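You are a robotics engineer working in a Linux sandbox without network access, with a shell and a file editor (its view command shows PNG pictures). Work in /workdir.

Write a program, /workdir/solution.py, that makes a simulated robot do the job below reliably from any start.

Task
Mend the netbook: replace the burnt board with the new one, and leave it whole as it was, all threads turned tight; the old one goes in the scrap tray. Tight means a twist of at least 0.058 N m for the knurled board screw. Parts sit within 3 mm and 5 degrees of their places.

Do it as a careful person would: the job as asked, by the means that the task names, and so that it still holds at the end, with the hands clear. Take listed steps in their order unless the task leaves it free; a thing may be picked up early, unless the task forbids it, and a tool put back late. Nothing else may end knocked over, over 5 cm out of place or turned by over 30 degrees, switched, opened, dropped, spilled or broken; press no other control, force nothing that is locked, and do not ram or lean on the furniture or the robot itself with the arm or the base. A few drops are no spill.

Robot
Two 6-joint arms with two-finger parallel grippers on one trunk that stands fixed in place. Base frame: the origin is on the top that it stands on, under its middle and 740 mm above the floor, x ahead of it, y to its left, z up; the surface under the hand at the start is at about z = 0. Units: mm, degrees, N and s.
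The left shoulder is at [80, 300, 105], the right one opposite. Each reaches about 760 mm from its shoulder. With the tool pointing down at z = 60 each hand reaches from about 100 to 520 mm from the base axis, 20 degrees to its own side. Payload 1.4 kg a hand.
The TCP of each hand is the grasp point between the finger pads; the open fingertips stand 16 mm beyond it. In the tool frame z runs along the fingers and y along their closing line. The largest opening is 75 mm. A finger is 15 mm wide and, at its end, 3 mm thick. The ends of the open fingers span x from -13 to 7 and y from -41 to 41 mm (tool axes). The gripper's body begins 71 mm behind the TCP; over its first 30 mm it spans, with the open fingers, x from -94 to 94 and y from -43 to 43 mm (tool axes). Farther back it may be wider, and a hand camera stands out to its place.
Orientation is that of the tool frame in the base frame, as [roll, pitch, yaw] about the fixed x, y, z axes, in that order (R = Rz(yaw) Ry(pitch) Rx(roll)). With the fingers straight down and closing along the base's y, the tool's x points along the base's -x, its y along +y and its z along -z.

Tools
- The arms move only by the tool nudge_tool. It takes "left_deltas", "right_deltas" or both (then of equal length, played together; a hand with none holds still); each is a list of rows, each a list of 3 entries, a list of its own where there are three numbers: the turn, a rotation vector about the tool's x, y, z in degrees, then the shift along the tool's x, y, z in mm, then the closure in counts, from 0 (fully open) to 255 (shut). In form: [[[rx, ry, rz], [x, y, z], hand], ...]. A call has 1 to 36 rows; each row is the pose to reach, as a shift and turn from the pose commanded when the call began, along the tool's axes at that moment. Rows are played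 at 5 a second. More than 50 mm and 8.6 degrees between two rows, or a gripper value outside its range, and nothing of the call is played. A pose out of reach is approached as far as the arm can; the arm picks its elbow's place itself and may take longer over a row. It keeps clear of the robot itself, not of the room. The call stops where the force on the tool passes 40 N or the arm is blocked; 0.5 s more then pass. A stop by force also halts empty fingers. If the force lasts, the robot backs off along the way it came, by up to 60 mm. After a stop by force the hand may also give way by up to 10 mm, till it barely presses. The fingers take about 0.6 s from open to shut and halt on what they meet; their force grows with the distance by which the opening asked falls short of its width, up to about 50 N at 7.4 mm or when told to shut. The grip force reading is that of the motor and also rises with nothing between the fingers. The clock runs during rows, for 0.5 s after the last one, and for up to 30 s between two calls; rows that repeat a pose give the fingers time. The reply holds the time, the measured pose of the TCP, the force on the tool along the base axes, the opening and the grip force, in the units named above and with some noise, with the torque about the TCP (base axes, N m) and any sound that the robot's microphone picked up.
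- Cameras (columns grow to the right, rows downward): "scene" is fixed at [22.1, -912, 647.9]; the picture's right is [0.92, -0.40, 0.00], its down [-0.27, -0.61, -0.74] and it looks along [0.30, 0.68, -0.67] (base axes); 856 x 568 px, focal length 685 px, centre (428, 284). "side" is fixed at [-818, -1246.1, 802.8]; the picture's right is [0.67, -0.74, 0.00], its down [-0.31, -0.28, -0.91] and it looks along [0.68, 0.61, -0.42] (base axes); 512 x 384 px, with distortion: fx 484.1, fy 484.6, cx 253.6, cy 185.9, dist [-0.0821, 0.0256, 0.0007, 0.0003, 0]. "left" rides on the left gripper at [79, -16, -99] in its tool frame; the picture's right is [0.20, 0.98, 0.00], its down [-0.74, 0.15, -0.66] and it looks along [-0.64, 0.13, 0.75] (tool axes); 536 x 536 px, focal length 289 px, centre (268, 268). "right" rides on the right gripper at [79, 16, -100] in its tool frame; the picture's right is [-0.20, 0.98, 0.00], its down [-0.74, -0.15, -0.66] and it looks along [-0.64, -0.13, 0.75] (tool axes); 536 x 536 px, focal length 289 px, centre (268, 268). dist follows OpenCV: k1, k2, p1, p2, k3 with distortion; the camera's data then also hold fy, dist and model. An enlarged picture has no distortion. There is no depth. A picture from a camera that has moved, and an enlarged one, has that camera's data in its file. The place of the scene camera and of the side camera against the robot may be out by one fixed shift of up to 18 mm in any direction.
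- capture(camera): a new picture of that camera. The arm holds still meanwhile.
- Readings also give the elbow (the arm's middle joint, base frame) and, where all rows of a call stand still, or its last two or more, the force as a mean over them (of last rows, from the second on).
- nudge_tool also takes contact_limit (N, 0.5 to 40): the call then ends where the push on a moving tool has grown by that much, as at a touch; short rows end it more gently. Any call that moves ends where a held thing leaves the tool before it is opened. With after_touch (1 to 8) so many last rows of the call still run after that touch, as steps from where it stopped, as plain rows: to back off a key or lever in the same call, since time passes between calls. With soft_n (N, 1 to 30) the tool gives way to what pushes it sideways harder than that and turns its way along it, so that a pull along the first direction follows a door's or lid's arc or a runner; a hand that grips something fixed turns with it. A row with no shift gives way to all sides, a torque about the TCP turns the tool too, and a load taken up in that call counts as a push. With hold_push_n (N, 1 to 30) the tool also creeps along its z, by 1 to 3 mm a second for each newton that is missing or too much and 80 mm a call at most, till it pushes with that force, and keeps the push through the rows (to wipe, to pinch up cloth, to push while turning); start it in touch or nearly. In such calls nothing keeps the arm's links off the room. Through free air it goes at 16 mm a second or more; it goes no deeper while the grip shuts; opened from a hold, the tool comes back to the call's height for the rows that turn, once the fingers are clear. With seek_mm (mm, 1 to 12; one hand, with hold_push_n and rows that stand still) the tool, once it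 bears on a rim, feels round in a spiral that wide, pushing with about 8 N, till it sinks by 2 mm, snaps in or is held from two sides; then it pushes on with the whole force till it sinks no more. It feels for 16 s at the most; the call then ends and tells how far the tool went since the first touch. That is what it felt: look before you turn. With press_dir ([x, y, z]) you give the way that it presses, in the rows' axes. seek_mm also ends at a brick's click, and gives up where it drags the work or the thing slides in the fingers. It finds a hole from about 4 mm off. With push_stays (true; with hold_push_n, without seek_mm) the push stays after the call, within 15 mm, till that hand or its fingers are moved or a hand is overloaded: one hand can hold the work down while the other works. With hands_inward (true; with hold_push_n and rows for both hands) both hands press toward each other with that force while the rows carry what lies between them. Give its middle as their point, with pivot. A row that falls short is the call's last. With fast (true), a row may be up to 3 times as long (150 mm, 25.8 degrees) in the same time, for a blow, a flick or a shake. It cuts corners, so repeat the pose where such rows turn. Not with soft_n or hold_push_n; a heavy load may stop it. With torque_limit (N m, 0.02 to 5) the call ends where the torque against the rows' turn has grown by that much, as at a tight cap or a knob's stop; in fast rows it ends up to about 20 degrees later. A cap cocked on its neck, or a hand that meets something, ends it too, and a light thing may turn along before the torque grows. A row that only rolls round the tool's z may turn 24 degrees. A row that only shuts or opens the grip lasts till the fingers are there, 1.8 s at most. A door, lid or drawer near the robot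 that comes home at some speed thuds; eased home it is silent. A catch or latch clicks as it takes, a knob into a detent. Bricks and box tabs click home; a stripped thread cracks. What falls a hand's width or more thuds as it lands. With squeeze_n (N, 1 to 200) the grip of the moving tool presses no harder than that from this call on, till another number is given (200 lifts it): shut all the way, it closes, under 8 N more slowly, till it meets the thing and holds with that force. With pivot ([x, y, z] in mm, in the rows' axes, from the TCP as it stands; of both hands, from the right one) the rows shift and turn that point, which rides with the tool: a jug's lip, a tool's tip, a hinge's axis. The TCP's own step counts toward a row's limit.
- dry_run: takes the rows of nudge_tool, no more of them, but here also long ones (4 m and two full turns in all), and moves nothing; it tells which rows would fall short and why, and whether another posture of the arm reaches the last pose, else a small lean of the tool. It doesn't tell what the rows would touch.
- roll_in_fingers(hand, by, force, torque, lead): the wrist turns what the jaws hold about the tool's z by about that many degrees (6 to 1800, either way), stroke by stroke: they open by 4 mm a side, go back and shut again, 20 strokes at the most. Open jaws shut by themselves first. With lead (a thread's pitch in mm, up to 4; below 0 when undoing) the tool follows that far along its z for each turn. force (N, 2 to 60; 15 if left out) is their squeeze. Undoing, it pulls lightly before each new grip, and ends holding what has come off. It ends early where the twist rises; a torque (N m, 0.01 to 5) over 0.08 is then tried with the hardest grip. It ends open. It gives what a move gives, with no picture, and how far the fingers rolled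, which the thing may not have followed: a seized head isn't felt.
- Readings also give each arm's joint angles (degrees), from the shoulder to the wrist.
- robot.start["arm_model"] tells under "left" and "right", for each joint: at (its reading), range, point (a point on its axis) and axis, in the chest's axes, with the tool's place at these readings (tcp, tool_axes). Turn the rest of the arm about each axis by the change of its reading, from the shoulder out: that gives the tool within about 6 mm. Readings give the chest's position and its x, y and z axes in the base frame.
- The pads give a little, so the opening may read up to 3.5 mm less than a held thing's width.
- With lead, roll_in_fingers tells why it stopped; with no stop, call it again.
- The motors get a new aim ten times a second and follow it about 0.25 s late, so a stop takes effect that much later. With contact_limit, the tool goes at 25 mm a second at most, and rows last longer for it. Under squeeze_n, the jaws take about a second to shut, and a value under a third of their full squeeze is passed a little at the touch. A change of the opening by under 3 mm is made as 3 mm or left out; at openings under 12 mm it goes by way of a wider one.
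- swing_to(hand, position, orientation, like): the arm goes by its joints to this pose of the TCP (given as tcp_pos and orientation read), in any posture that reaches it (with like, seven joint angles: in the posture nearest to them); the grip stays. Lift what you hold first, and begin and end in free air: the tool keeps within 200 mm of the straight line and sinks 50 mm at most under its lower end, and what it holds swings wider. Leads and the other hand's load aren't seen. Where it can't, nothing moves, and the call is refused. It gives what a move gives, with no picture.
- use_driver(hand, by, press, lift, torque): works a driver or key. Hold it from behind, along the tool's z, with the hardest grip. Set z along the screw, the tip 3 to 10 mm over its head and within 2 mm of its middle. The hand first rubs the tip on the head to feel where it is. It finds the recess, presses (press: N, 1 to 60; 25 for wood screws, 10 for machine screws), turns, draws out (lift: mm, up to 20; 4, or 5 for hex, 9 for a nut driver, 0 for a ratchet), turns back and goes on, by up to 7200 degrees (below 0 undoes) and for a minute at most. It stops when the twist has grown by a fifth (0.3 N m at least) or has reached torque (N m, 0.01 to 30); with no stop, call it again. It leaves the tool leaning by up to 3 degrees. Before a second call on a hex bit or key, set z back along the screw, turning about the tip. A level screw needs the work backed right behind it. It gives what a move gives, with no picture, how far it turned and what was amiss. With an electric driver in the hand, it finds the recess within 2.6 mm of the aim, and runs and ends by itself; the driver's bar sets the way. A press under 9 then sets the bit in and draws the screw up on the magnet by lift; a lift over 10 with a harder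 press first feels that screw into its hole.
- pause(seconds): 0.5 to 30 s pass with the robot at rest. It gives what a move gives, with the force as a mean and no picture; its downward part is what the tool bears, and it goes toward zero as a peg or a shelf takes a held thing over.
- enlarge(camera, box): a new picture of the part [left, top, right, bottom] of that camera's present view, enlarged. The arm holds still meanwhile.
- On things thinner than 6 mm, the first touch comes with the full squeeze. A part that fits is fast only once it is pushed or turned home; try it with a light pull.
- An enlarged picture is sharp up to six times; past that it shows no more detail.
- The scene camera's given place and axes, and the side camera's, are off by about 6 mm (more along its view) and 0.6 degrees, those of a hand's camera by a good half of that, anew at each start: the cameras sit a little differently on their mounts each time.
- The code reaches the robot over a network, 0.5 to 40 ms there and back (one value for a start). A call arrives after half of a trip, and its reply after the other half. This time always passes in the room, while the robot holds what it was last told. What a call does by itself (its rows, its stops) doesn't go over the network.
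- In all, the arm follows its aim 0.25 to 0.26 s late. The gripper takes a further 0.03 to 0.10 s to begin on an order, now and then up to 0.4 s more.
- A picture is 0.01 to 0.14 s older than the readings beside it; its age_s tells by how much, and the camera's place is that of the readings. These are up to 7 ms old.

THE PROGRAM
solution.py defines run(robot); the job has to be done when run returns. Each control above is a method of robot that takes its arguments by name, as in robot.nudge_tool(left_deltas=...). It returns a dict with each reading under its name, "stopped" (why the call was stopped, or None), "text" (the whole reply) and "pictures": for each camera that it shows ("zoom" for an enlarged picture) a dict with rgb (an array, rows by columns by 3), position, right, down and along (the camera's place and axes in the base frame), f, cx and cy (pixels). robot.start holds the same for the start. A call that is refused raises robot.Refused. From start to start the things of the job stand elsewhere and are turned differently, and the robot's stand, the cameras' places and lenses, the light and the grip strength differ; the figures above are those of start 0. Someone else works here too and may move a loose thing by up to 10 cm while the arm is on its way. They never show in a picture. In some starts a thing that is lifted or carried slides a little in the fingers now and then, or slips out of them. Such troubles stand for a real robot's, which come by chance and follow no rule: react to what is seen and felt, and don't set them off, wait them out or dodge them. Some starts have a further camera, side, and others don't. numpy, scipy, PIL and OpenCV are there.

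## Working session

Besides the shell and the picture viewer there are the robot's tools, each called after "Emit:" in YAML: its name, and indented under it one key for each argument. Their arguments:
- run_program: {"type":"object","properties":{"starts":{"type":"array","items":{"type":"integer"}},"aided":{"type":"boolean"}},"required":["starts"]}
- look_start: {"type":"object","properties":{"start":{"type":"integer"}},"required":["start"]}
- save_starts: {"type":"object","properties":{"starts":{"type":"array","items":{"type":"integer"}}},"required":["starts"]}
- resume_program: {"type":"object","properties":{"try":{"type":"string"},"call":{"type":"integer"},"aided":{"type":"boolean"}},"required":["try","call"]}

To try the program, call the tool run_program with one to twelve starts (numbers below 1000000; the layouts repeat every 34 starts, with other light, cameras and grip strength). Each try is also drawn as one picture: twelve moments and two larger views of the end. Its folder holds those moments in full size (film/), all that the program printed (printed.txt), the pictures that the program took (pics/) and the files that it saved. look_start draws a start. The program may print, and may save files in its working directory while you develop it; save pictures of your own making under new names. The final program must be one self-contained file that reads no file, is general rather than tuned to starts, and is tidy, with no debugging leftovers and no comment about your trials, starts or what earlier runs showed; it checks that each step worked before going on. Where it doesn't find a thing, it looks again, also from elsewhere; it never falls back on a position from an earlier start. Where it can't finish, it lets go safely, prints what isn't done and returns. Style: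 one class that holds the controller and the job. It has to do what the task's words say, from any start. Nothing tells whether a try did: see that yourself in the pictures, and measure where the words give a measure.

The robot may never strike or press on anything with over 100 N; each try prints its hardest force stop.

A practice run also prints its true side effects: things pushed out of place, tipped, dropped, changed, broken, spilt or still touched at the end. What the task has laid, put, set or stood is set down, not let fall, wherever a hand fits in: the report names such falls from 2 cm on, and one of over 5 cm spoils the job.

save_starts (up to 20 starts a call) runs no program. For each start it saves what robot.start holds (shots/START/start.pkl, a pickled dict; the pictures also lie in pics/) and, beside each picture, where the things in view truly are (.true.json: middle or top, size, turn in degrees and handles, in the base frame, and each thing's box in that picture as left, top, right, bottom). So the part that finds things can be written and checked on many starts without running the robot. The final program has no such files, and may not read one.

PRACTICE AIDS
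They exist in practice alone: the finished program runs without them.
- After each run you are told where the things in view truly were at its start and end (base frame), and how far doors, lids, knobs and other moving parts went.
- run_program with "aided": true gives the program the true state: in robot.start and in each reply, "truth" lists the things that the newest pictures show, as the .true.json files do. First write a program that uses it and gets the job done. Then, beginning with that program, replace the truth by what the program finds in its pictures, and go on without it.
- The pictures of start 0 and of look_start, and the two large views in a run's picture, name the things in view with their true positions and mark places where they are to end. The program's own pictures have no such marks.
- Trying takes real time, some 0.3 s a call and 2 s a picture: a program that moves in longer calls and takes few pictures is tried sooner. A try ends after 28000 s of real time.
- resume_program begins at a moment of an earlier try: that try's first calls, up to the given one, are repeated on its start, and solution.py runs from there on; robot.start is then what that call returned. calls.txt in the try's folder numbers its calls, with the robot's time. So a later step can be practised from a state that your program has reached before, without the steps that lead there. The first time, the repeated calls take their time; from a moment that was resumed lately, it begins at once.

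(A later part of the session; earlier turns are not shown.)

```bash
cd /workdir; cat src/a_geometry.py src/b_models.py src/d_control.py
```

```text
"""Replace the burnt main board of a netbook, using the right arm and its hand camera.

All poses are 4 x 4 matrices in the bench frame: its origin lies on the table under the middle of
the clamped netbook, x points at the hinges and z up. Lengths are in mm, angles in degrees.
Things are found by fitting their measured outlines to the edges in the hand camera's pictures.
The same pictures show where the hand truly is, which corrects the arm's readings.
"""
from contextlib import suppress
from types import SimpleNamespace

import cv2
import numpy as np
from scipy.ndimage import map_coordinates
from scipy.spatial.transform import Rotation

inv = np.linalg.inv
norm = np.linalg.norm


# ---------------------------------------------------------------------------------- geometry

def rigid(shift=(0, 0, 0), turn=(0, 0, 0)):
    """The pose with this position and this rotation vector."""
    pose = np.eye(4)
    pose[:3, :3] = cv2.Rodrigues(np.radians(np.asarray(turn, float)))[0]
    pose[:3, 3] = shift
    return pose


def flat(x=0, y=0, z=0, yaw=0):
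    return rigid((x, y, z), (0, 0, yaw))


def downward(x, y, z, yaw):
    """A tool pose with the fingers down; at yaw 0 the camera looks along +x."""
    return flat(x, y, z, yaw) @ np.diag([-1.0, 1, -1, 1])


def raised(pose, height):
    return flat(z=height) @ pose


def apply(pose, points):
    """Points moved by a pose, or by each of a stack of poses."""
    shift = pose[:3, 3] if pose.ndim == 2 else pose[:, None, :3, 3]
    return np.asarray(points, float) @ pose[..., :3, :3].swapaxes(-1, -2) + shift


def gap(a, b):
    """The shift and the rotation vector that lead from pose b to pose a, in the outer axes."""
    turn = Rotation.from_matrix(a[:3, :3] @ b[:3, :3].T).as_rotvec(degrees=True)
    return np.r_[a[:3, 3] - b[:3, 3], turn]


def moved(pose, step):
    """The pose after a step such as gap() gives."""
    result = rigid(turn=step[3:]) @ pose
    result[:3, 3] = pose[:3, 3] + step[:3]
    return result


def wrap(angle):
    return (angle + 180) % 360 - 180


def yaw_of(pose):
    return np.degrees(np.arctan2(-pose[0, 1], pose[1, 1]))


def tilt_of(pose):
    return np.degrees(np.arccos(min(1.0, abs(pose[2, 2]))))


def corners(x, y, dx, dy, low, high):
    """The eight corners of an upright block with this middle, size and range of heights."""
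    return np.array([(x + i * dx / 2, y + j * dy / 2, z)
                     for i in (-1, 1) for j in (-1, 1) for z in (low, high)])


# ---------------------------------------------------------------------------------- outlines
# An outline has one row for each edge point: place (3), tangent (3), the mix of red, green and
# blue that is higher inside than outside (3), and from which side the edge can be seen (1).

LIGHT, DARK = (0.33, 0.34, 0.33), (-0.33, -0.34, -0.33)
GREEN, ORANGE, OCHRE, RED = (-0.6, 1, -0.4), (1, -0.5, -0.5), (0.6, -1, 0), (0.7, -0.7, 0)
PALE, BLACK, LACQUER = (1, 0, 0), (0, -1, 0), (-0.9, 0.7, -0.4)
ANY, FAR, NEAR = 0, 1, -1


def edge_rows(points, tangents, colour, side):
    count = len(points)
    return np.c_[points, np.broadcast_to(tangents, (count, 3)), np.tile((*colour, side), (count, 1))]


def line(colour, start, end, side=ANY, trim=0.0, spacing=1.5):
    start, end = np.array(start, float), np.array(end, float)
    length = norm(end - start)
    count = max(2, int((length - 2 * trim) / spacing))
    along = trim + (np.arange(count) + 0.5) * (length - 2 * trim) / count
    tangent = (end - start) / length
    return edge_rows(start + along[:, None] * tangent, tangent, colour, side)


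def rectangle(colour, x, y, dx, dy, z, side=ANY, trim=0.3, spacing=1.5, omit=()):
    """A level rectangle; omit names sides to leave out, such as '+x'."""
    ring = [(x + i * dx / 2, y + j * dy / 2, z) for i, j in ((1, -1), (1, 1), (-1, 1), (-1, -1), (1, -1))]
    return np.vstack([line(colour, a, b, side, trim, spacing)
                      for a, b, name in zip(ring, ring[1:], ('+x', '+y', '-x', '-y')) if name not in omit])


def circle(colour, x, y, radius, z, side=ANY, spacing=1.5):
    angles = np.linspace(0, 2 * np.pi, max(12, int(2 * np.pi * radius / spacing)), endpoint=False)
    cos, sin = np.cos(angles), np.sin(angles)
    return edge_rows(np.c_[x + radius * cos, y + radius * sin, z + 0 * cos], np.c_[-sin, cos, 0 * cos],
                     colour, side)


def block(colour, x, y, dx, dy, low, high, **options):
    """The silhouette of an upright block: the far edges of its top, the near ones of its foot."""
    return np.vstack([rectangle(colour, x, y, dx, dy, high, FAR, **options),
                      rectangle(colour, x, y, dx, dy, low, NEAR, **options)])


def path(colour, points, **options):
    return np.vstack([line(colour, a, b, **options) for a, b in zip(points, points[1:])])


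def placed(pose, outline):
    return np.c_[apply(pose, outline[:, :3]), outline[:, 3:6] @ pose[:3, :3].T, outline[:, 6:]]


# The silhouette of a finger in the tool frame, with y counted outward from its pad.
FINGER = np.array([(7.1, 19.77, -43.02), (6.76, 7.63, -13.39), (6.54, 2.92, 13.61), (7.27, 1.65, 13.3),
                   (6.16, -0.04, 13.71), (-4.27, 0, 13.87), (-16.72, 0.03, 0.2), (-42.3, 1.81, -27.64)])
FINGER_ROOT = np.array([(-70, 4, -60), (7, 4, -75), (7, 32, -75), (7, 28, -58)])
# The outermost points of the hand: its fingertips, the back of its body, and its camera.
HAND = np.array([(0, -41, 15), (0, 41, 15), (-94, -43, -71), (-94, 43, -71), (100, -5, -90), (100, 37, -90)])


def finger(points, sign, opening):
    return points * (1, sign, 1) + (0, sign * opening / 2, 0)


def fingers_outline(opening):
    return np.vstack([path(DARK, finger(FINGER, sign, opening)[::sign]) for sign in (-1, 1)])


def pinch(x, y, z, yaw, lean=0):
    """The tool's pose with its fingertips at this point; a lean lowers the camera's side."""
    return (downward(x, y, z + 4 * abs(np.sin(np.radians(lean))), yaw) @ rigid(turn=(0, -lean, 0))
            @ rigid((-0.7, 0, -14.6)))


# ------------------------------------------------------------------------------------ things
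# A thing has its origin in the middle of its underside, a screw in the middle of its head's top.
# face: the height of most of its outline. grain: how coarse that outline is. solids: blocks that
# enclose it. seat: its pose in the netbook. grips: places and yaws of the fingertips, and the width
# there. push: the force that seats it. holes: where screws go in. undone: turns from a screw's seat.

SCREW_HOLES = [(-30, 52, 1.6), (37, 52, 1.6), (-30, -52, 1.6)]
RACK_HOLES = [(0, y, 12) for y in (-30, 0, 30)]
HEAD, SHANK, PITCH, TURNS, TIGHT = 11.7, 6.0, 0.5, 6.0, 0.058

BOARD = dict(
    seat=flat(35, 48, 15), face=1.6, push=0, holes=SCREW_HOLES,
    grips=[(8, 13, 3.6, -90, 12), (8, 8, 3.6, 90, 12), (8, 14, 3.6, 0, 40), (8, 14, 3.6, 180, 40)],
    outline=np.vstack(
        [rectangle(LACQUER, 0, 0, 96, 126, 1.6, trim=4, spacing=2.5),
         block(BLACK, 8, 14, 12, 40, 1.6, 12.3, trim=1), rectangle(PALE, 8, 14, 4.1, 34.1, 12.65, spacing=3),
         block(PALE, 42, -18, 12, 16, 1.6, 7.4, omit=['+x'])]
        + [block(PALE, 41, y, 14, 14, 1.6, 7.9, omit=['+x']) for y in (6, 26)]
        + [rectangle(PALE, -24.5, y, 6.9, 6.6, 4.4) for y in (11.9, 20.9, 29.9)]
        + [rectangle(ORANGE, x, y, 11.2, 11.2, 1.7) for x, y, _ in SCREW_HOLES]),
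    solids=[corners(0, 0, 96, 126, 0, 1.6), corners(8, 14, 12, 40, 0, 12.6), corners(41, 4, 14, 60, 0, 8)])
COOLER = dict(
    seat=flat(45, -62, 12), face=14, push=30, grips=[(1, 0, 3.5, 0, 52), (1, 0, 3.5, 180, 52)],
    outline=np.vstack(
        [rectangle(LIGHT, 0, 0, 52.2, 52.2, 14, trim=9), circle(DARK, 0, 0, 17.25, 14),
         circle(LIGHT, 0, 0, 7.85, 13), rectangle(ORANGE, 0, 78, 28.1, 28.1, 8.65),
         rectangle(LIGHT, 0, 78, 34, 10, 9.7)]
        + [rectangle(LIGHT, x, -33.3, 11.2, 10.4, 7.05, trim=2.5, omit=['+y']) for x in (-20, 20)]),
    solids=[corners(5, 0, 64, 52, 0, 15), corners(0, -33, 52, 11, 6, 7), corners(0, 78, 34, 28, 6, 13),
            corners(16, 45, 38, 40, 9, 16)])
BATTERY = dict(
    seat=flat(-55, 10, 10), face=16.3, push=30, grips=[(0, -5, 8, -90, 48), (0, -10, 8, 90, 48)],
    outline=np.vstack(
        [rectangle(LIGHT, -10.77, -14.05, 10.2, 73, 16.2), rectangle(LIGHT, 45.8, 18, 5.6, 18.1, 14.5, spacing=0.7)]),
    solids=[corners(0, 0, 48, 160, 0, 16.4), corners(36, 18, 26, 20, 5, 15)])
SCREW = dict(
    face=0, undone=0.0, solids=[corners(0, 0, 10, 10, -HEAD, 0)],
    outline=np.vstack([placed(flat(yaw=yaw), path(DARK, [(0.5, -0.5, 0), (2.5, -0.5, 0), (2.5, 0.5, 0), (0.5, 0.5, 0)],
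                                                  trim=0.15, spacing=0.25)) for yaw in (0, 90, 180, 270)]))
RACK = dict(
    face=10, holes=RACK_HOLES, solids=[corners(0, 0, 32, 90, 0, 12)],
    outline=np.vstack([block(OCHRE, 0, 0, 32.2, 90.2, 0, 12, trim=4)]
                      + [circle(DARK, x, y, 2.05, z, spacing=0.5) for x, y, z in RACK_HOLES]))
TRAY = dict(
    face=16, grain=2.5, solids=[corners(0, 0, 141, 167, 0, 26)],
    outline=np.vstack([rectangle(RED, 0, 0, 140.5, 166.8, 24.6, trim=12, spacing=3),
                       rectangle(RED, 0, 0, 135, 160, 1, NEAR, trim=12, spacing=6)]))
GUIDE = np.array([(27.7, 83.5), (14.55, 83.5), (14.55, 80.35), (24.55, 80.35), (24.55, 70.35), (27.7, 70.35),
                  (27.7, 83.5)])
CASE = np.vstack(
    [rectangle(GREEN, -8, -80, 21.9, 79.8, 11.7), rectangle(LIGHT, -7.95, -83.9, 18.1, 50.1, 12.2),
     rectangle(LIGHT, 1.07, 0, 175.95, 256, 10.35, FAR, trim=3, spacing=4, omit=['+y']),
     rectangle(DARK, 1.1, 0, 182, 261.8, 15.3, FAR, trim=3, spacing=4, omit=['-y', '+y'])]
    + [path(DARK, [(x, y, z) for x, y in (GUIDE * (i, j) + (-54.75, 9.85))[::i * j]], side=side, trim=0.5)
       for i in (-1, 1) for j in (-1, 1) for z, side in ((14.75, FAR), (10.45, NEAR))]
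    + [block(DARK, -72, y, 22, 28, 11.4, 14.15, trim=1.5, omit=['-x', outer])
       for y, outer in ((-110, '-y'), (110, '+y'))]
    + [circle(LIGHT, -71.75, y, 8, 15.45) for y in (-109.7, 109.7)]
    + [rectangle(ORANGE, x, y, 19.8, 22, 18.7, FAR, trim=1.5, omit=[inner])
       for x in (-55, 55) for y, inner in ((-136.8, '+y'), (136.8, '-y'))]
    + [line(ORANGE, (x - 8 * j, 125.8 * j, 18.4), (x + 8 * j, 125.8 * j, 18.4), spacing=0.5)
       for x in (-55, 55) for j in (-1, 1)])
NETBOOK = np.vstack([CASE] + [placed(part['seat'], part['outline']) for part in (BOARD, COOLER, BATTERY)])


def footprint(part):
    """Points that cover the ground under a part."""
    return np.vstack([np.mgrid[low[0]:high[0]:5j, low[1]:high[1]:8j, 0:1].reshape(3, -1).T
                      for low, high in (solid[[0, -1]] for solid in part.solids)])


def thing(name, model, **state):
    return SimpleNamespace(**{'name': name, 'pose': None, 'seated': False, 'missed': False, 'grain': 1,
                              **model, **state})

# ----------------------------------------------------------------------------- robot and job

MOVING_JOINTS = [0, 1, 3, 4, 5, 6]
WIDEST, ROUND_HEAD = 75.0, 19.0   # openings of the fingers
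CRUISE = 64.0                     # the tool's height on its way
STROKE = 225.0                    # the wrist's turn for each grip on a screw
MAP_RADIUS, MAP_CELL = 480, 4     # the map of bare table round the shoulder
BESIDE = (0, 4.2)                 # where a screw's tip feels for the surface, and then for its hole
SEARCH = [(0, 0), (0, 0), (0.9, 0), (-0.9, 0), (0, 0.9), (0, -0.9), (1.8, 0), (-1.8, 0)]
# Places to look at, by their distance and bearing from the shoulder, which together show the whole work area.
LOOKOUTS = [(430, 30), (390, 50), (340, 66), (220, 62), (230, 25), (400, -50), (280, -70), (195, -70),
            (195, -115), (310, -105)]
MORE_LOOKOUTS = [(410, -80), (520, -35), (200, -30), (300, -10), (520, 42), (520, 60)]


class NetbookRepair:
    """The controller of the right arm, and the job."""

    def __init__(self, robot):
        self.robot = robot
        start = robot.start
        model = start['arm_model']['right']
        chest = rigid(start['chest position'])
        chest[:3, :3] = Rotation.from_matrix(np.transpose(start['chest axes'])).as_matrix()
        axes = np.array(model['axis'])[MOVING_JOINTS] @ chest[:3, :3].T
        self.axes = axes / norm(axes, axis=1, keepdims=True)
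        self.anchors = apply(chest, model['point'])[MOVING_JOINTS]
        self.ranges = np.array(model['range'])[MOVING_JOINTS]
        self.home_joints = np.array(model['at'])[MOVING_JOINTS]
        self.home = chest @ self.frame(model['tcp'], model['tool_axes'])
        self.take(start)
        self.command = self.read
        self.opening = WIDEST
        picture = start['pictures']['right']
        self.lens = {key: picture[key] for key in ('f', 'cx', 'cy')}
        self.mount = inv(self.read) @ self.frame(picture['position'],
                                                 [picture[key] for key in ('right', 'down', 'along')])
        self.base = np.eye(4)
        self.offsets = np.zeros(6)
        self.play = np.zeros(6)
        self.sag = np.zeros(6)
        self.samples = []
        self.table_tint = None
        self.map_middle = None
        self.bare = np.zeros((2 * MAP_RADIUS // MAP_CELL + 1,) * 2, bool)
        self.netbook = thing('netbook', {'outline': CASE}, pose=np.eye(4))
        self.battery = thing('battery', BATTERY, pose=BATTERY['seat'], seated=True)
        self.cooler = thing('cooler', COOLER, pose=COOLER['seat'], seated=True)
        self.burnt = thing('burnt board', BOARD, pose=BOARD['seat'], seated=True)
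        self.new = thing('new board', BOARD)
        self.parts = [self.battery, self.cooler, self.burnt, self.new]
        self.rack, self.tray = thing('screw rack', RACK), thing('scrap tray', TRAY)
        self.screws = [thing(name + ' screw', SCREW, index=index)
                       for index, name in enumerate(('first', 'second', 'third'))]
        self.load, self.grip, self.held_width = None, None, 0

    # ------------------------------------------------------------------------ kinematics

    @staticmethod
    def frame(position, axes):
        return rigid(position, Rotation.from_matrix(np.transpose(axes)).as_rotvec(degrees=True))

    def chain(self, joints):
        """The tool's pose in the base frame at these joint angles, and its change per degree of each."""
        pose, axes, anchors = np.eye(4), [], []
        for axis, anchor, angle in zip(self.axes, self.anchors, joints - self.home_joints):
            axes.append(pose[:3, :3] @ axis)
            anchors.append(apply(pose, anchor))
            pose = pose @ rigid(anchor, axis * angle) @ rigid(-anchor)
        pose = pose @ self.home
        return pose, np.c_[np.radians(np.cross(axes, pose[:3, 3] - anchors)), axes].T

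    def solve(self, pose, seed=None):
        """The joint angles for a tool pose in the base frame; the seed, if any, where the arm is too short."""
        x, y, _ = apply(pose @ inv(self.home), self.anchors[5]) - self.anchors[0]
        swing = np.degrees(np.arctan2(y, x))
        joints = np.array((swing, 20, 90, 70, 90, wrap(swing - yaw_of(pose))) if seed is None else seed, float)
        for _ in range(30):
            reached, slope = self.chain(joints)
            miss = gap(pose, reached)
            if norm(miss) < 1e-3:
                return joints
            step = np.linalg.solve(slope.T @ slope + 1e-5 * np.eye(6), slope.T @ miss)
            joints += step / max(1, np.abs(step).max() / 20)
        if seed is None:
            raise RuntimeError('a pose is out of reach')
        return seed

    def joints_for(self, target):
        """The readings of the joints at which the hand truly has this pose."""
        return self.solve(inv(self.base) @ target) - self.offsets - self.play

    def freedom(self, target):
        """How many degrees the joint that is nearest to its end has left at this pose."""
        try:
            joints = self.joints_for(target)
        except RuntimeError:
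            return -90.0
        return min(np.min(joints - self.ranges[:, 0]), np.min(self.ranges[:, 1] - joints), joints[2] - 25)

    @property
    def hand(self):
        """The true pose of the tool."""
        return self.base @ self.chain(self.joints + self.offsets + self.play)[0]

    @property
    def shoulder(self):
        return apply(self.base, self.anchors[0])[:2]

    def bearing(self, point):
        x, y = point[:2] - self.shoulder
        return np.degrees(np.arctan2(y, x))

    def learn(self, hand):
        """Take in that the tool truly has this pose: refit the joints' zeros and the robot's place."""
        if all(norm(self.joints - joints) > 6 for joints, _ in self.samples):
            self.samples.append((self.joints, hand))
            trust = np.array([2, 2, 3, 6, 6, 6.0])
            prior = np.c_[np.diag([1, 1, 0.7, 0.3, 0.5, 0.5]), np.zeros((6, 4))]
            for _ in range(3):
                slopes, misses = [prior], [-prior[:, :6] @ self.offsets]
                for joints, seen in self.samples:
                    pose, slope = self.chain(joints + self.offsets)
                    slopes.append(trust[:, None] * np.c_[slope, np.eye(6, 3), slope[:, 0]])
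                    misses.append(trust * gap(inv(self.base) @ seen, pose))
                step = np.linalg.lstsq(np.vstack(slopes), np.concatenate(misses), rcond=None)[0]
                self.offsets = self.offsets + step[:6]
                self.base = (self.base @ rigid(self.anchors[0] + step[6:9], self.axes[0] * step[9])
                             @ rigid(-self.anchors[0]))
        self.settle(hand)

    def settle(self, hand):
        """Put what the arm's model doesn't explain of this true pose down to the play in its gears."""
        modelled = self.joints + self.offsets
        self.play = self.solve(inv(self.base) @ hand, modelled) - modelled

    # ---------------------------------------------------------------------------- motion

    def take(self, reply):
        self.reply = reply
        turn = Rotation.from_euler('xyz', reply['right_orientation'], degrees=True).as_rotvec(degrees=True)
        self.read = rigid(reply['right_tcp_pos'], turn)
        self.joints = self.solve(self.read, np.array(reply['right_joint angles'])[MOVING_JOINTS])
        self.width = reply['right_width']
        self.upthrust = reply['right_contact_force'][2]

    def rows(self, poses):
        """The rows that lead through these poses of the readings' frame; their turns count on past half a turn."""
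        closure = int(round(255 * (1 - self.opening / WIDEST)))
        rows, before = [], np.zeros(3)
        for pose in poses:
            shift, turn = np.split(gap(inv(self.command) @ pose, np.eye(4)), 2)
            before = turn * (1 - 360 / norm(turn)) if norm(turn - before) > 180 else turn
            rows.append([before.round(3).tolist(), shift.round(3).tolist(), closure])
        return rows

    def send(self, poses, **limits):
        """Play these poses. A lost load is an error, and so is a stop unless a torque limit asks for it."""
        for first in range(0, len(poses), 36):
            batch = poses[first:first + 36]
            self.take(self.robot.nudge_tool(right_deltas=self.rows(batch), **limits))
            stop = self.reply['stopped']
            if 'out of reach' in self.reply['text'] and norm(gap(batch[-1], self.read)) > 12:
                stop = stop or 'a pose is out of reach'
            self.command = self.read if stop else batch[-1]
            if self.load:
                self.load.pose = self.hand @ self.grip
                if self.width < self.held_width - 3:
                    lost, self.load = self.load, None
                    raise RuntimeError('the %s slipped out of the fingers' % lost.name)
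            if stop and 'torque_limit' not in limits:
                raise RuntimeError(stop)

    @property
    def lag(self):
        """By how much each joint trails its command."""
        return self.solve(self.command, self.joints + self.sag) - self.joints

    @staticmethod
    def straight(start, end, stride):
        step = gap(end, start)
        count = int(max(norm(step[:3]) / stride, norm(step[3:]) / 7)) + 1
        return [moved(start, step * k / count) for k in range(1, count + 1)]

    def aim_for(self, target, lead=0):
        """The pose to command so that the hand truly gets to the target."""
        return self.chain(np.clip(self.joints_for(target) + self.sag + lead, *self.ranges.T))[0]

    def move(self, target, stride=10.0):
        """Go in a straight line, at most a stride in each row."""
        self.send(self.straight(self.command, self.aim_for(target), stride))

    def creep(self, target):
        """Make a small correction, leading each joint by what its friction holds it back."""
        needed = self.solve(self.aim_for(target), self.joints) - self.sag - self.joints
        drag = self.lag - self.sag
        lead = np.where(drag * needed > 0, drag, 0.55 * drag)
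        self.send(self.straight(self.command, self.aim_for(target, np.clip(lead, -1.5, 1.5)), 12))

    def drawn_in(self, pose):
        """A commanded pose, pulled back until hand and load are clear of the leaflet behind the netbook."""
        points = np.vstack([HAND] + ([apply(self.grip, np.vstack(self.load.solids))] if self.load else []))
        x, _, z = apply(self.base @ pose, points).T
        return inv(self.base) @ flat(min(0, 105 - np.max(x - 0.35 * z))) @ self.base @ pose

    def route(self, target):
        """The poses that lead up to a safe height, over by the joints, and down to the target."""
        up = raised(self.chain(self.joints + self.sag)[0], max(0, CRUISE - self.hand[2, 3]))
        over = self.aim_for(raised(target, max(0, CRUISE - target[2, 3])))
        first, last = self.solve(up), self.solve(over)
        turn = np.abs(last - first)
        count = int(max(turn[0] / 5, turn[1:5].max() / 6, abs(np.dot(last - first, [1, 0, 0, 0, 0, -1])) / 6.5)) + 1
        swing = [self.chain(joints)[0] for joints in np.linspace(first, last, count + 1)]
        if self.samples and norm(gap(over, up)[:2]) > 110:
            swing = [self.drawn_in(pose) for pose in swing]
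        poses = self.straight(self.command, up, 12)
        for pose, stride in [(pose, 40) for pose in swing] + [(over, 25), (self.aim_for(target), 12)]:
            if norm(gap(pose, poses[-1])) > 0.01:
                poses += self.straight(poses[-1], pose, stride)
        return poses

    def clears_body(self, target):
        """Whether the arm gets to the target without meeting the robot; close to it, the robot is asked."""
        x, y, _ = apply(inv(self.base), target[:3, 3]) - self.anchors[0]
        if np.hypot(x, y) > 270 and (x > 130 or y < 0):
            return True
        return 'fall short' not in self.robot.dry_run(right_deltas=self.rows(self.route(target)[::-3][::-1]))['text']

    def travel(self, target):
        self.play = np.zeros(6)
        poses = self.route(target)
        self.send(poses + poses[-1:])
        self.sag += 0.15 * (self.lag - self.sag)

    def press(self, push, depth):
        """Go straight down, by depth at the most, until the tool pushes this hard. Tells whether a catch took."""
        floor, idle = self.hand[2, 3] - depth, np.clip(self.upthrust, 0, 4) + 1
        while (self.upthrust < idle + push and self.hand[2, 3] > floor
               and self.read[2, 3] - self.command[2, 3] < 5 + push):
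            self.send([raised(self.command, -1.5)])
            if any(sound in (self.reply.get('heard') or '') for sound in ('snap', 'click')):
                return True
        return False

    def relax(self):
        self.send(self.straight(self.command, self.chain(self.joints + self.sag)[0], 10))

    def fingers(self, opening, **limits):
        self.opening = opening
        self.send([self.command], **limits)
```

```bash
cd /workdir; cat src/c_vision.py src/e_looking.py
```

```text
# ------------------------------------------------------------------------------------ vision

def make_view(picture, camera):
    """A picture with its gradients, its camera's pose and a mask of what is hidden in it."""
    image = cv2.GaussianBlur(np.asarray(picture['rgb'], np.float32), (0, 0), 0.7)
    return SimpleNamespace(
        image=image, camera=camera, f=picture['f'], centre=np.array([picture['cx'], picture['cy']]) - 0.5,
        du=cv2.Scharr(image, -1, 1, 0) / 32, dv=cv2.Scharr(image, -1, 0, 1) / 32,
        hidden=np.zeros(image.shape[:2], np.uint8))


def project(view, points):
    """The pixels and the depths of points."""
    local = apply(inv(view.camera), points)
    depth = np.maximum(local[..., 2], 1.0)
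    return view.centre + view.f * local[..., :2] / depth[..., None], depth


def sample(image, pixels, outside=0):
    shape = pixels.shape[:-1] + image.shape[2:]
    if not pixels.size:
        return np.zeros(shape)
    grid = np.clip(pixels, -9999, 9999).astype(np.float32).reshape(len(pixels), -1, 2)
    return cv2.remap(image, grid, None, cv2.INTER_LINEAR, borderValue=(outside,) * 4).reshape(shape)


def hide(view, points, margin=1.0):
    """Mask the hull of these points, and a margin in mm round it."""
    pixels, depth = project(view, points)
    hull = cv2.convexHull(np.clip(pixels, -9999, 9999).round().astype(np.int32))
    cv2.fillConvexPoly(view.hidden, hull, 255)
    cv2.polylines(view.hidden, [hull], True, 255, max(1, int(2 * margin * view.f / max(depth.max(), 50))))


def behind(view, things):
    """A copy of the view in which these things hide what lies behind them."""
    copy = SimpleNamespace(**vars(view))
    copy.hidden = view.hidden.copy()
    for item in things:
        for solid in item.solids:
            hide(copy, apply(item.pose, solid))
    return copy


def in_sight(view, outline, pose):
    """The rows of an outline that can be seen, with their pixels, outward normals and pixels per mm."""
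    points, tangents = apply(pose, outline[:, :3]), outline[:, 3:6] @ pose[:3, :3].T
    pixels, depth = project(view, points)
    along = project(view, points + 0.1 * tangents)[0] - pixels
    normals = along[:, ::-1] * (-1, 1) / (norm(along, axis=1, keepdims=True) + 1e-9)
    away = np.sum(np.cross(tangents, pose[:3, 2]) * (points - view.camera[:3, 3]), axis=1)
    seen = (depth > 20) & (away * outline[:, 9] >= 0) & (sample(view.hidden, pixels, 255) == 0)
    return outline[seen], pixels[seen], normals[seen], view.f / depth[seen]


def edge_offsets(view, colours, pixels, normals, reach):
    """How many pixels along each normal the best fitting edge lies, and whether there is one."""
    steps = np.arange(-np.ceil(reach.max()) - 1, np.ceil(reach.max()) + 1.1, 0.5)
    probes = pixels[:, None] + steps[:, None] * normals[:, None]
    du, dv = (np.einsum('nsc,nc->ns', sample(g, probes), colours) for g in (view.du, view.dv))
    across = -(du * normals[:, :1] + dv * normals[:, 1:])
    askew = np.abs(du * normals[:, 1:] - dv * normals[:, :1])
    faint = 1.2 + 0.015 * sample(view.image, probes).mean(axis=2)
    peak = ((across >= np.roll(across, 1, 1)) & (across >= np.roll(across, -1, 1)) & (across > faint)
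            & (askew < 0.6 * across) & (np.abs(steps) <= reach[:, None]) & (sample(view.hidden, probes, 255) == 0))
    merit = np.where(peak, np.sqrt(np.abs(across)) * (1 - 0.5 * (steps / reach[:, None]) ** 2), 0)
    rows, best = np.arange(len(pixels)), np.clip(merit.argmax(axis=1), 2, len(steps) - 3)
    before, at, after = (across[rows, best + k] for k in (-2, 0, 2))
    fraction = np.clip(0.5 * (before - after) / np.minimum(before - 2 * at + after, -1e-6), -0.7, 0.7)
    return steps[best] + fraction, peak.any(axis=1)


def fit(view, outline, guess, slack, reach, pivot=None, detail=0.8, shift=(0, 0)):
    """Fit an outline to the picture, starting from a guess of its pose, moved by the shift.

    slack is how far the guess may be off (mm and degrees, or all six) about the pivot, reach how
    far an edge is sought at first, and detail how far at last. A seventh unknown is the glare that
    widens what is bright. The result has the pose, the count of points that lie on an edge, and
    their share of those in sight.
    """
    pivot = guess[:3, 3] if pivot is None else pivot
    prior = np.diag(np.r_[np.repeat(slack, 6 // len(slack)), 0.15] ** -2)
    result = SimpleNamespace(pose=flat(*shift) @ guess, count=0, share=0.0)
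    step = np.r_[shift, np.zeros(5)]
    for span in [*np.geomspace(reach, detail, 2 + int(2.5 * np.log(reach / detail))), detail]:
        rows, pixels, normals, scale = in_sight(view, outline, result.pose)
        if len(rows) < 8:
            result.count, result.share = 0, 0.0
            break
        offsets, found = edge_offsets(view, rows[:, 6:9], pixels, normals, np.maximum(span * scale, 1.5))
        edges = pixels + offsets[:, None] * normals
        fuzz = np.maximum(detail / 3.2, 0.5 / scale)
        glare = rows[:, 6:9].sum(axis=1) / scale
        for _ in range(3):
            points = apply(result.pose, rows[:, :3])
            pixels = project(view, points)[0]
            miss = np.sum((edges - pixels) * normals, axis=1) / scale - glare * step[6]
            pull = np.c_[normals, -np.sum(normals * (pixels - view.centre), axis=1) / view.f] @ view.camera[:3, :3].T
            slope = np.c_[pull, np.radians(np.cross(points - pivot - step[:3], pull)), glare]
            spread = np.maximum(fuzz, span / 3)
            weight = found / (spread * (1 + (miss / spread) ** 2)) ** 2
            information = prior + slope.T @ (slope * weight[:, None])
            step += np.linalg.solve(information, slope.T @ (weight * miss) - prior @ step)
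            result.pose = rigid(pivot + step[:3], step[3:6]) @ rigid(-pivot) @ guess
        result.count = int(np.sum(found & (np.abs(miss) < 1.6 * fuzz)))
        result.share = result.count / len(rows)
    return result


def best_fit(view, outline, guess, slack, reach, pivot=None, detail=0.8):
    """Fit an outline from several starts round the guess, unless nearly all of it lies on edges at once."""
    best = fit(view, outline, guess, slack, reach, pivot, detail)
    for x, y, scale in ((1, 0, 1), (-1, 0, 1), (0, 1, 1), (0, -1, 1), (0, 0, 2.5)):
        if best.share < 0.95:
            found = fit(view, outline, guess, np.multiply(slack, scale), reach * scale, pivot, detail,
                        (x * reach, y * reach))
            if found.count > 1.06 * best.count:
                best = found
    return best


def top_view(view, height, middle, radius, cell):
    """The picture as seen from above at this height (rows: x, columns: y), and where it is valid."""
    axis = np.arange(-radius, radius + cell / 2, cell)
    grid = np.stack(np.broadcast_arrays(middle[0] + axis[:, None], middle[1] + axis, height), axis=-1)
    pixels, depth = project(view, grid)
    return sample(view.image, pixels), (depth > 20) & (sample(view.hidden, pixels, 255) == 0)


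def candidates(view, outline, z, face, middle, radius, yaws, count=3, cell=2.0):
    """The level poses at height z whose outline best matches the picture, seen from above."""
    pad = int(norm(outline[:, :2], axis=1).max() / cell) + 2
    size = 2 * int(radius / cell) + 1
    image, valid = top_view(view, z + face, middle, (size // 2 + pad) * cell, cell)
    valid = cv2.erode(valid.astype(np.uint8), np.ones((5, 5), np.uint8))
    image = cv2.GaussianBlur(image, (0, 0), 0.7)
    outline = outline[::max(1, len(outline) // 160)]
    colours, colour_of = np.unique(outline[:, 6:9], axis=0, return_inverse=True)
    maps = []
    for colour in colours:
        channel = image @ colour.astype(np.float32)
        dx, dy = cv2.Scharr(channel, -1, 0, 1) / 32, cv2.Scharr(channel, -1, 1, 0) / 32
        strength = np.hypot(dx, dy)
        strength = valid * np.clip(strength / (2 + 0.04 * image.mean(axis=2)) - 0.3, 0, 1)
        heading = np.arctan2(-dx, dy)
        for k in range(16):
            match = strength * np.maximum(np.cos(heading - k * np.pi / 8), 0) ** 6
            match = cv2.GaussianBlur(cv2.dilate(match.astype(np.float32), np.ones((3, 3))), (0, 0), 0.8)
            maps.append(match - 0.7 * cv2.blur(match, (15, 15)))
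    peaks = []
    for yaw in yaws:
        turned = placed(flat(yaw=yaw), outline)
        starts = np.round(turned[:, :2] / cell).astype(int) + pad
        headings = np.round(np.arctan2(turned[:, 4], turned[:, 3]) * 8 / np.pi).astype(int) % 16
        score = np.zeros((size, size), np.float32)
        for (i, j), k in zip(starts, 16 * colour_of.ravel() + headings):
            score += maps[k][i:i + size, j:j + size]
        for _ in range(2):
            i, j = np.unravel_index(score.argmax(), score.shape)
            peaks.append((score[i, j], middle[0] + (i - size // 2) * cell, middle[1] + (j - size // 2) * cell, yaw))
            score[max(0, i - 6):i + 7, max(0, j - 6):j + 7] = 0
    poses = []
    for _, x, y, yaw in sorted(peaks, reverse=True):
        if len(poses) < count and all(norm(gap(flat(x, y, z, yaw), other)) > 13 for other in poses):
            poses.append(flat(x, y, z, yaw))
    return poses


def tint(colours):
    """Green against red and against blue, which a shadow hardly changes."""
    levels = np.log(colours + 8)
    return levels[..., 1:2] - levels[..., ::2]


def tint_at(view, points, average=np.mean):
    """The average tint at these points; not a number where most of them are out of sight."""
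    pixels = project(view, points)[0]
    pixels = pixels[sample(view.hidden, pixels, 255) == 0]
    return average(tint(sample(view.image, pixels)), axis=0) if len(pixels) > 0.3 * len(points) else np.full(2, np.nan)


def find_cross(view, guess, radius):
    """The pose of a screw's head near this one, from the cross in its top, or None."""
    local = SimpleNamespace(**{**vars(view), 'camera': inv(guess) @ view.camera})
    fits = [fit(local, SCREW['outline'], pose, (0.4, 0.4, 0.4, 0.01, 0.01, 10), 0.45, detail=0.25)
            for pose in candidates(local, SCREW['outline'], 0, 0, (0, 0), radius, range(-45, 45, 6), 2, 0.18)]
    best = max(fits, key=lambda found: found.count)
    return guess @ best.pose if best.count > 0.6 * len(SCREW['outline']) else None

    # --------------------------------------------------------------------------- looking

    def look(self, at=None, zoom=1.0):
        """A picture from the hand, whole or enlarged round a point, with the gripper masked."""
        hand = self.hand
        if at is None:
            picture = self.robot.capture(camera='right')['pictures']['right']
        else:
            half = np.array([self.lens['cx'], self.lens['cy']])
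            local = apply(inv(hand @ self.mount), at)
            middle = np.clip(half + self.lens['f'] * local[:2] / local[2], half / zoom, 2 * half - half / zoom)
            box = np.r_[middle - half / zoom, middle + half / zoom].round().astype(int).tolist()
            picture = self.robot.enlarge(camera='right', box=box)['pictures']['zoom']
        view = make_view(picture, hand @ self.mount)
        for sign in (-1, 1):
            for part in (FINGER[1:7], np.vstack([FINGER[[0, 1, 6, 7]], FINGER_ROOT])):
                hide(view, apply(hand, finger(part, sign, self.width)))
        hide(view, apply(hand, corners(-43, 0, 104, 130, -95, -69)))
        return view

    def look_at(self, x, y, turn=0, distance=110):
        """Go to where this place on the table is in plain view, and take a picture; None if out of reach."""
        for lean in (0, 10, -10, 20, -20, 30, 40):
            pose = (downward(x, y, 0, self.bearing((x, y)) + turn) @ rigid(turn=(0, -lean, 0))
                    @ rigid((-10, 0, -distance)))
            if self.freedom(pose) > 3 and pose[0, 3] < (100 if lean < 30 else 170) and self.clears_body(pose):
                self.travel(pose)
                if self.opening < WIDEST and not self.load:
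                    self.fingers(WIDEST)
                return self.look()
        return None

    def calibrate_camera(self):
        """Find how the camera sits on the hand, from the outline of the open fingers."""
        view = self.look(apply(self.hand, (0, 0, -10)), 1.6)
        view.camera = self.mount
        view.hidden[:] = 0
        outline, _, normals, _ = in_sight(view, fingers_outline(self.width), np.eye(4))
        shade = cv2.GaussianBlur(np.log(view.image.mean(axis=2) + 10), (0, 0), 2)
        shifts = np.mgrid[-15:15.1:1.5, -9:9.1:1.5, -15:15.1:1.5].reshape(3, -1).T
        pixels = project(view, outline[:, :3] + shifts[:, None])[0]
        contrast = sample(shade, pixels + 5 * normals) - sample(shade, pixels - 5 * normals)
        shift = shifts[np.clip(contrast, -0.5, 0.5).mean(axis=1).argmax()]
        found = fit(view, fingers_outline(self.width), rigid(shift), (10, 0.4), 3, self.mount[:3, 3])
        if found.share > 0.8:
            self.mount = inv(found.pose) @ self.mount
        return found.share > 0.8

    def take_bearings(self, view, landmark, slack=(1.5, 0.7), reach=4):
        """Correct the hand's pose, and the view's, by the netbook or by the rack."""
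        outline, share = placed(landmark.pose, landmark.outline), 0.75
        if landmark is self.netbook:
            seated = [part for part in self.parts if part.seated]
            outline, share = np.vstack([in_sight(behind(view, seated), outline, np.eye(4))[0]]
                                       + [placed(part.pose, part.outline) for part in seated]), 0.5
        found = best_fit(view, outline, np.eye(4), slack, reach, self.hand[:3, 3])
        hand = inv(found.pose) @ self.hand
        landmark.missed = found.share < share or found.count < 40 or norm(gap(hand, self.hand)) > 3 * reach
        if landmark.missed:
            raise RuntimeError('the %s is not seen where it should be' % landmark.name)
        (self.learn if found.count > 350 else self.settle)(hand)
        view.camera = self.hand @ self.mount

    def refit(self, view, item):
        """Correct the pose of a thing that is near where it was last seen."""
        found = best_fit(view, item.outline, item.pose, (2 * item.grain, 1.5), 4 * item.grain, detail=0.8 * item.grain)
        if found.share < 0.55 or found.count < 30:
            raise RuntimeError('the %s is not where it was last seen' % item.name)
        item.pose = found.pose

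    def observe(self, item=None, landmark=None):
        """Take a picture, and correct by it the poses of the load, of the hand against a landmark, and of a thing."""
        view = self.look(apply(self.rack.pose, (0, 0, self.rack.face)), 2.3) if landmark is self.rack else self.look()
        view = behind(view, [screw for screw in self.screws if screw.pose is not None])
        if self.load:
            if hasattr(self.load, 'seat'):
                self.refit(view, self.load)
                self.grip = inv(self.hand) @ self.load.pose
            view = behind(view, [self.load])
        if landmark:
            self.take_bearings(view, landmark)
        if self.load:
            self.load.pose = self.hand @ self.grip
        if item:
            self.refit(view, item)
        return view

    def spot(self, view, item, middle):
        """Seek a thing anywhere near this middle in the picture. Tells whether it is there."""
        cell, detail = 2 * item.grain, 0.8 * item.grain
        if hasattr(item, 'seat'):
            heights, yaws, slack = (0, 11, 22), range(-180, 180, 4), (6, 5)
        else:
            heights, yaws, slack = (0,), range(-90, 90, 4), (8, 8, 0.7, 0.3, 0.3, 6)
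        guesses = [pose for z in heights
                   for pose in candidates(view, item.outline, z, item.face, middle, 220, yaws, 2 * cell, cell)]
        fits = [fit(view, item.outline, pose, slack, 4 + 2 * cell, detail=detail)
                for pose in guesses + [item.pose] * (item.pose is not None)]
        fits = [best_fit(view, item.outline, found.pose, slack, 2 * cell, detail=detail)
                for found in fits if found.share > 0.25]
        for found in sorted(fits, key=lambda found: -found.count):
            if (found.share > 0.6 and found.count > 0.25 * len(item.outline) and -12 < found.pose[2, 3] < 40
                    and self.looks_like(view, item, found.pose)):
                item.pose = found.pose
                return True
        return False

    def looks_like(self, view, item, pose):
        """The tray is red, and only the new board is as green round its three power chips as elsewhere."""
        if item is self.tray:
            walls = apply(pose, rectangle(RED, 0, 0, 124, 150, 14)[:, :3])
            against_red, against_blue = tint_at(view, walls, np.median)
            return against_red < -0.5 and against_blue < 0.4
        if item is self.new or item is self.burnt:
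            chips, whole = (tint_at(view, apply(pose, grid.reshape(3, -1).T))[0]
                            for grid in (np.mgrid[-38:-13:2, 12:31:2, 1.6:2], np.mgrid[-46:47:4, -60:61:4, 1.6:2]))
            return chips > 0.23 * whole > 0 if item is self.new else chips < 0.23 * whole
        return True

    def lookouts(self, polar):
        return [self.shoulder + radius * flat(yaw=angle)[:2, 0] for radius, angle in polar]

    def find(self, item):
        """Look for a thing where it was last seen, then everywhere, and end with it in plain view."""
        for turn in (0, 50, -50):
            for place in ([] if item.pose is None else [item.pose[:2, 3]]) + self.lookouts(LOOKOUTS + MORE_LOOKOUTS):
                view = self.look_at(*place, turn)
                if view and self.spot(view, item, place):
                    if norm(item.pose[:2, 3] - place) < 50:
                        return
                    view = self.look_at(*item.pose[:2, 3], turn)
                    if not view or self.spot(view, item, item.pose[:2, 3]):
                        return
        raise RuntimeError('the %s is nowhere to be seen' % item.name)

    def find_rack(self):
        """Find the rack, which stands level and looks the same from both ends."""
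        before = 0 if self.rack.pose is None else yaw_of(self.rack.pose)
        self.find(self.rack)
        self.rack.pose = flat(*self.rack.pose[:2, 3], 0, before + wrap(2 * (yaw_of(self.rack.pose) - before)) / 2)
        self.rack.missed = False

    def update_map(self, view):
        """Note where the picture shows bare table."""
        image, valid = top_view(view, 0, self.map_middle, MAP_RADIUS, MAP_CELL)
        bare = valid & (norm(tint(image) - self.table_tint, axis=2) < 0.2)
        cells = np.moveaxis(np.indices(bare.shape), 0, 2) * MAP_CELL - MAP_RADIUS + self.map_middle
        slant = norm(cells - view.camera[:2, 3], axis=2) / view.camera[2, 3]
        self.bare = np.where(valid & (slant < 0.7), bare, self.bare | bare & (slant < 1.6))

    def room_at(self, points, part, planned=()):
        """How far these points are from all but bare table and this part, with other parts at planned poses."""
        def cells(places):
            return (places[..., :2] - self.map_middle + MAP_RADIUS) / MAP_CELL

        bare = cv2.medianBlur(self.bare.astype(np.uint8), 3)
        known = [(item, item.pose) for item in self.parts + [self.rack, self.tray]
                 if item is not part and item.pose is not None]
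        for item, pose in [*known, *planned]:
            hull = cv2.convexHull(cells(apply(pose, np.vstack(item.solids)))[:, ::-1].round().astype(np.int32))
            cv2.fillConvexPoly(bare, hull, 0)
        room = MAP_CELL * cv2.distanceTransform(bare, cv2.DIST_L2, 5)
        return map_coordinates(room, np.moveaxis(cells(points), -1, 0), order=1)
```

```bash
cd /workdir; cat src/f_handling.py src/h_job.py
```

```text
    # -------------------------------------------------------------------- handling parts

    def line_up(self, goal, tolerance, item=None, landmark=None, radius=50):
        """Look and correct until the hand is at the goal, which is a function of what is seen."""
        for attempt in range(12):
            if self.upthrust > 12:
                raise RuntimeError('the hand has come down on something')
            self.observe(item, landmark)
            miss = gap(goal(), self.hand)
            sideways = norm(miss[:2]) + radius * np.radians(abs(miss[5]))
            if max(sideways, abs(miss[2]) / 2.5, norm(miss[3:5]) / 2.5) < tolerance * (1 + attempt / 6):
                return
            self.creep(goal())
        raise RuntimeError('the hand does not come to rest at its aim')

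    def within_reach(self, hand, freedom=2):
        over = raised(hand, max(0, CRUISE - hand[2, 3]))
        return self.freedom(hand) > freedom and self.freedom(over) > freedom and self.clears_body(hand)

    def choose_grip(self, part, pose, goals, leans=(*range(0, 45, 5), -10, -17, -25)):
        """The most upright grip (the tool in the part's axes, and the width) that also reaches a goal."""
        for lean in leans:
            for *place, width in part.grips:
                grip = pinch(*place, lean)
                if self.within_reach(pose @ grip) and (not goals or self.goal_for(grip, goals) is not None):
                    return grip, width
        return None

    def goal_for(self, grip, goals):
        return next((goal for goal in goals if tilt_of(grip) < 18 and self.within_reach(goal @ grip)), None)

    def hold(self, item, width, squeeze):
        self.fingers(0, squeeze_n=squeeze)
        if not -4 < self.width - width < 2:
            self.fingers(width + 8)
            raise RuntimeError('the fingers did not close properly on the %s' % item.name)
        self.load, self.grip, self.held_width = item, inv(self.hand) @ item.pose, self.width
        item.seated = False

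    def let_go(self):
        self.relax()
        self.load = None
        self.fingers(min(self.width + 9, WIDEST))
        self.move(raised(self.hand, 30))

    def pick(self, part, goals=()):
        """Find a part, grip it and lift it clear."""
        if not part.seated:
            self.find(part)
        choice = self.choose_grip(part, part.pose, goals) or self.choose_grip(part, part.pose, ())
        if not choice:
            raise RuntimeError('the %s is out of reach' % part.name)
        grip, width = choice
        self.travel(raised(part.pose @ grip, 32))
        self.opening = width + (8 if part.seated and width > 40 else 14)
        self.observe(part)
        self.move(raised(part.pose @ grip, 15))
        self.line_up(lambda: raised(part.pose @ grip, 15), 1.5, part, radius=20)
        self.move(part.pose @ grip, 5)
        self.line_up(lambda: part.pose @ grip, 0.8, part, radius=20)
        self.hold(part, width, 35)
        self.move(raised(self.hand, 14), 3)
        self.observe()

    def set_down(self, pose):
        """Lower the load until it rests about at this pose, and let go."""
        part = self.load
        self.move(raised(pose @ inv(self.grip), 6), 6)
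        self.press(3, 16)
        self.let_go()
        self.observe(part)

    def free_places(self, part, margin, planned):
        """A part's poses on bare table with this margin round it; first those that are snug and easy to reach."""
        radii, angles = np.mgrid[190:420:9, -135:77:2].reshape(2, -1)
        places = np.array([flat(*self.shoulder, 0, angle) @ flat(radius) for radius, angle in zip(radii, angles)])
        awkward = 0.15 * np.maximum(0, np.abs(radii - 310) - 30) + 0.5 * np.maximum(0, angles - 58)
        worth = (places[:, 0, 3] < 60) & (self.room_at(places[:, :3, 3], part, planned) > margin + 20)
        turns = [flat(yaw=yaw) for yaw in range(-180, 180, 15)]
        poses = (places[worth, None] @ turns).reshape(-1, 4, 4)
        room = self.room_at(apply(poses, footprint(part)), part, planned)
        least = room.min(axis=1)
        order = np.argsort(np.repeat(awkward[worth], len(turns)) + 0.1 * room.mean(axis=1) - np.minimum(least, 22))
        return poses[order[least[order] > margin]]

    def plan_place(self, parts, goals, margin, planned=()):
        """A free pose for the first part from which it can go to a goal, leaving places for the others; or None."""
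        part, *waiting = parts
        tried = []
        for pose in self.free_places(part, margin, planned):
            if (len(tried) < 6 and all(norm(pose[:2, 3] - place) > 35 for place in tried)
                    and (part is not self.load or self.within_reach(pose @ inv(self.grip), 6))
                    and self.choose_grip(part, pose, goals, [0])):
                taken = [*planned, (part, pose)]
                if not waiting or self.plan_place(waiting, [waiting[0].seat], margin, taken) is not None:
                    return pose
                tried.append(pose[:2, 3])
        return None

    def choose_place(self, goals):
        waiting = [part for part in (self.battery, self.cooler) if part.seated and self.burnt.seated]
        for others, margin in ((waiting, 19), (waiting, 13), ([], 10)):
            pose = self.plan_place([self.load, *others], goals, margin)
            if pose is not None:
                return pose
        raise RuntimeError('there is no free place for the %s' % self.load.name)

    def park(self, goals):
        """Set the load down on the bare table."""
        for _ in range(4):
            pose = self.choose_place(goals)
            self.travel(raised(pose @ inv(self.grip), 42))
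            self.update_map(behind(self.observe(), self.parts))
            if self.room_at(apply(pose, footprint(self.load)), self.load).min() > 6:
                return self.set_down(pose)
        raise RuntimeError('the places chosen for the %s were not free' % self.load.name)

    def fetch(self, part, goals):
        """Get a part into the hand so that it can be put at one of the goals, and give that goal."""
        for _ in range(3):
            if not self.load:
                self.pick(part, goals)
            goal = self.goal_for(inv(self.grip), goals)
            if goal is not None:
                return goal
            self.park(goals)
        raise RuntimeError('no grip brings the %s to its place' % part.name)

    def set_aside(self, part):
        if not self.load:
            self.pick(part, [part.seat] * part.seated)
        self.park([part.seat])

    def covers_rack(self, part):
        if self.rack.pose is None:
            return True
        holes = apply(inv(part.pose) @ self.rack.pose, self.rack.holes)
        return np.all(np.abs(holes) < (75, 90, 50), axis=1).any()

    def clear_rack(self):
        """Move the new board if it lies on the screw rack or hard to reach, and find the rack."""
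        if not self.load:
            self.find(self.new)
        if self.load or self.covers_rack(self.new) or not self.choose_grip(self.new, self.new.pose, [self.new.seat]):
            self.set_aside(self.new)
        self.find_rack()

    def scrap(self):
        """Lay the burnt board in the scrap tray."""
        if not self.load:
            self.find(self.tray)
        goal = self.fetch(self.burnt, [self.tray.pose @ flat(0, 0, 4, yaw) for yaw in (180, 0)])
        inside = inv(self.tray.pose) @ goal
        self.travel(raised(goal @ inv(self.grip), 40))
        try:
            self.line_up(lambda: raised(self.tray.pose @ inside @ inv(self.grip), 36), 3, self.tray)
        except RuntimeError:
            if self.load:
                self.park(())
            raise
        self.set_down(self.tray.pose @ inside)
        self.observe(self.tray)
        rim = apply(inv(self.tray.pose) @ self.burnt.pose, self.burnt.solids[0])
        if np.any(np.abs(rim) > (68, 81, 16)):
            raise RuntimeError('the burnt board does not lie flat in the tray')

    def is_home(self, part):
        miss = gap(part.pose, part.seat)
        return norm(miss[:2]) < 2.3 and miss[2] < (2.2 if part.push else 1.4) and norm(miss[3:]) < 3

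    def install(self, part):
        """Put a part onto its pins or into its guides, and press until its catch takes if it has one."""
        self.fetch(part, [part.seat])
        self.travel(raised(part.seat @ inv(self.grip), 25))
        self.observe(landmark=self.netbook)
        self.move(raised(part.seat @ inv(self.grip), 9), 6)
        self.line_up(lambda: raised(part.seat @ inv(self.grip), 8), 0.7, landmark=self.netbook)
        fast = self.press(4, 14) or not part.push
        self.observe(landmark=self.netbook)
        if not fast and part.pose[2, 3] - part.seat[2, 3] < 3:
            touching = self.command
            fast = self.press(part.push, 15)
            self.send(self.straight(self.command, touching, 5))
            self.observe(landmark=self.netbook)
        if not (fast and self.is_home(part)):
            raise RuntimeError('the %s did not go home' % part.name)
        self.let_go()
        self.observe(part, self.netbook)
        part.seated = self.is_home(part)
        if not part.seated:
            raise RuntimeError('the %s does not sit in its place' % part.name)

    # ------------------------------------------------------------------------------- job

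    def get_ready(self):
        """Calibrate the camera, find the netbook, and calibrate the arm by looking at it from all sides."""
        self.base, self.offsets, self.play, self.samples = np.eye(4), np.zeros(6), np.zeros(6), []
        self.opening = WIDEST
        for radius, angle in ((230, -62), (230, -85), (230, 50), (300, -70)):
            self.travel(flat(*self.shoulder, 0, angle) @ downward(radius, 0, 100, -28))
            if self.calibrate_camera():
                break
        else:
            raise RuntimeError('the camera does not see the fingers clearly')
        for radius, angle in ((210, 0), (210, 25), (210, -25), (290, 0)):
            self.travel(flat(*self.shoulder, 0, angle) @ downward(radius, 0, 140, 0))
            view = self.look()
            guesses = candidates(view, NETBOOK, 0, 20, self.hand[:2, 3], 180, range(-180, 180, 3))
            found = max((fit(view, NETBOOK, pose, (10, 4), 8, self.hand[:3, 3]) for pose in guesses),
                        key=lambda found: found.count)
            if found.share > 0.5 and found.count > 400:
                break
        else:
            raise RuntimeError('the netbook is nowhere to be seen')
        hand = inv(found.pose) @ self.hand
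        self.base = inv(flat(*found.pose[:2, 3], 0, yaw_of(found.pose)))
        self.learn(hand)
        self.map_middle = self.shoulder
        views = []
        for place in ((-20, 0, 125, -45), (20, 20, 80, -90), (0, 0, 70, 0), (0, -40, 70, 45), (0, 60, 100, 90)):
            self.travel(downward(*place))
            views.append(self.look())
            self.take_bearings(views[-1], self.netbook, slack=(4, 2), reach=6)
        ring = rectangle(LIGHT, 0, 0, 230, 310, 0, spacing=5)
        self.table_tint = np.median(np.vstack([tint(sample(view.image, in_sight(view, ring, np.eye(4))[1]))
                                               for view in views]), axis=0)
        for view in views:
            self.update_map(view)

    def survey(self):
        """Look round for bare table, the tray, the rack and the new board."""
        for place in self.lookouts(LOOKOUTS):
            view = self.look_at(*place)
            if view:
                self.update_map(view)
                for item in (self.new, self.rack, self.tray):
                    if item.pose is None:
                        self.spot(view, item, place)

    def inspect(self):
        """Check from above that all parts sit in their places."""
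        self.travel(downward(0, 10, 110, -90))
        self.fingers(WIDEST)
        view = self.observe(landmark=self.netbook)
        for part in (self.new, self.cooler, self.battery):
            self.refit(view, part)
            miss = gap(part.pose, part.seat)
            if norm(miss[:3]) > 3 or norm(miss[3:]) > 5:
                raise RuntimeError('the %s is out of its place' % part.name)

    def steps(self):
        steps = [('finding the netbook', self.get_ready),
                 ('looking round', self.survey),
                 ('clearing the screw rack', self.clear_rack),
                 ('taking the battery out', self.set_aside, self.battery),
                 ('taking the cooler off', self.set_aside, self.cooler)]
        for screw in self.screws:
            steps += [('undoing the ' + screw.name, self.undo, screw),
                      ('storing the ' + screw.name, self.store, screw)]
        steps += [('scrapping the burnt board', self.scrap),
                  ('fitting the new board', self.install, self.new)]
        for screw in self.screws:
            steps += [('setting the ' + screw.name, self.set_screw, screw),
                      ('tightening the ' + screw.name, self.tighten, screw)]
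        return steps + [('fitting the cooler', self.install, self.cooler),
                        ('fitting the battery', self.install, self.battery),
                        ('the last check', self.inspect)]

    def attempt(self, name, action, *arguments):
        """Do a step, and again if something goes wrong. Tells whether it worked."""
        for _ in range(6):
            try:
                if self.opening == 0 and not self.load:
                    self.fingers(self.width + 11)
                action(*arguments)
                return True
            except (RuntimeError, self.robot.Refused) as trouble:
                print('Trouble in %s: %s.' % (name, trouble))
        return False

    def withdraw(self):
        """Set down whatever is still held, and lift the hand clear."""
        if self.load:
            self.press(3, CRUISE + 20)
            self.let_go()
        self.move(raised(self.hand, max(0, 100 - self.hand[2, 3])))

    def repair(self):
        steps = self.steps()
        while steps and self.attempt(*steps[0]):
            steps.pop(0)
        self.attempt('withdrawing', self.withdraw)
        print('Not done: %s.' % ', '.join(step[0] for step in steps) if steps else 'The netbook is mended.')


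def run(robot):
    NetbookRepair(robot).repair()
```

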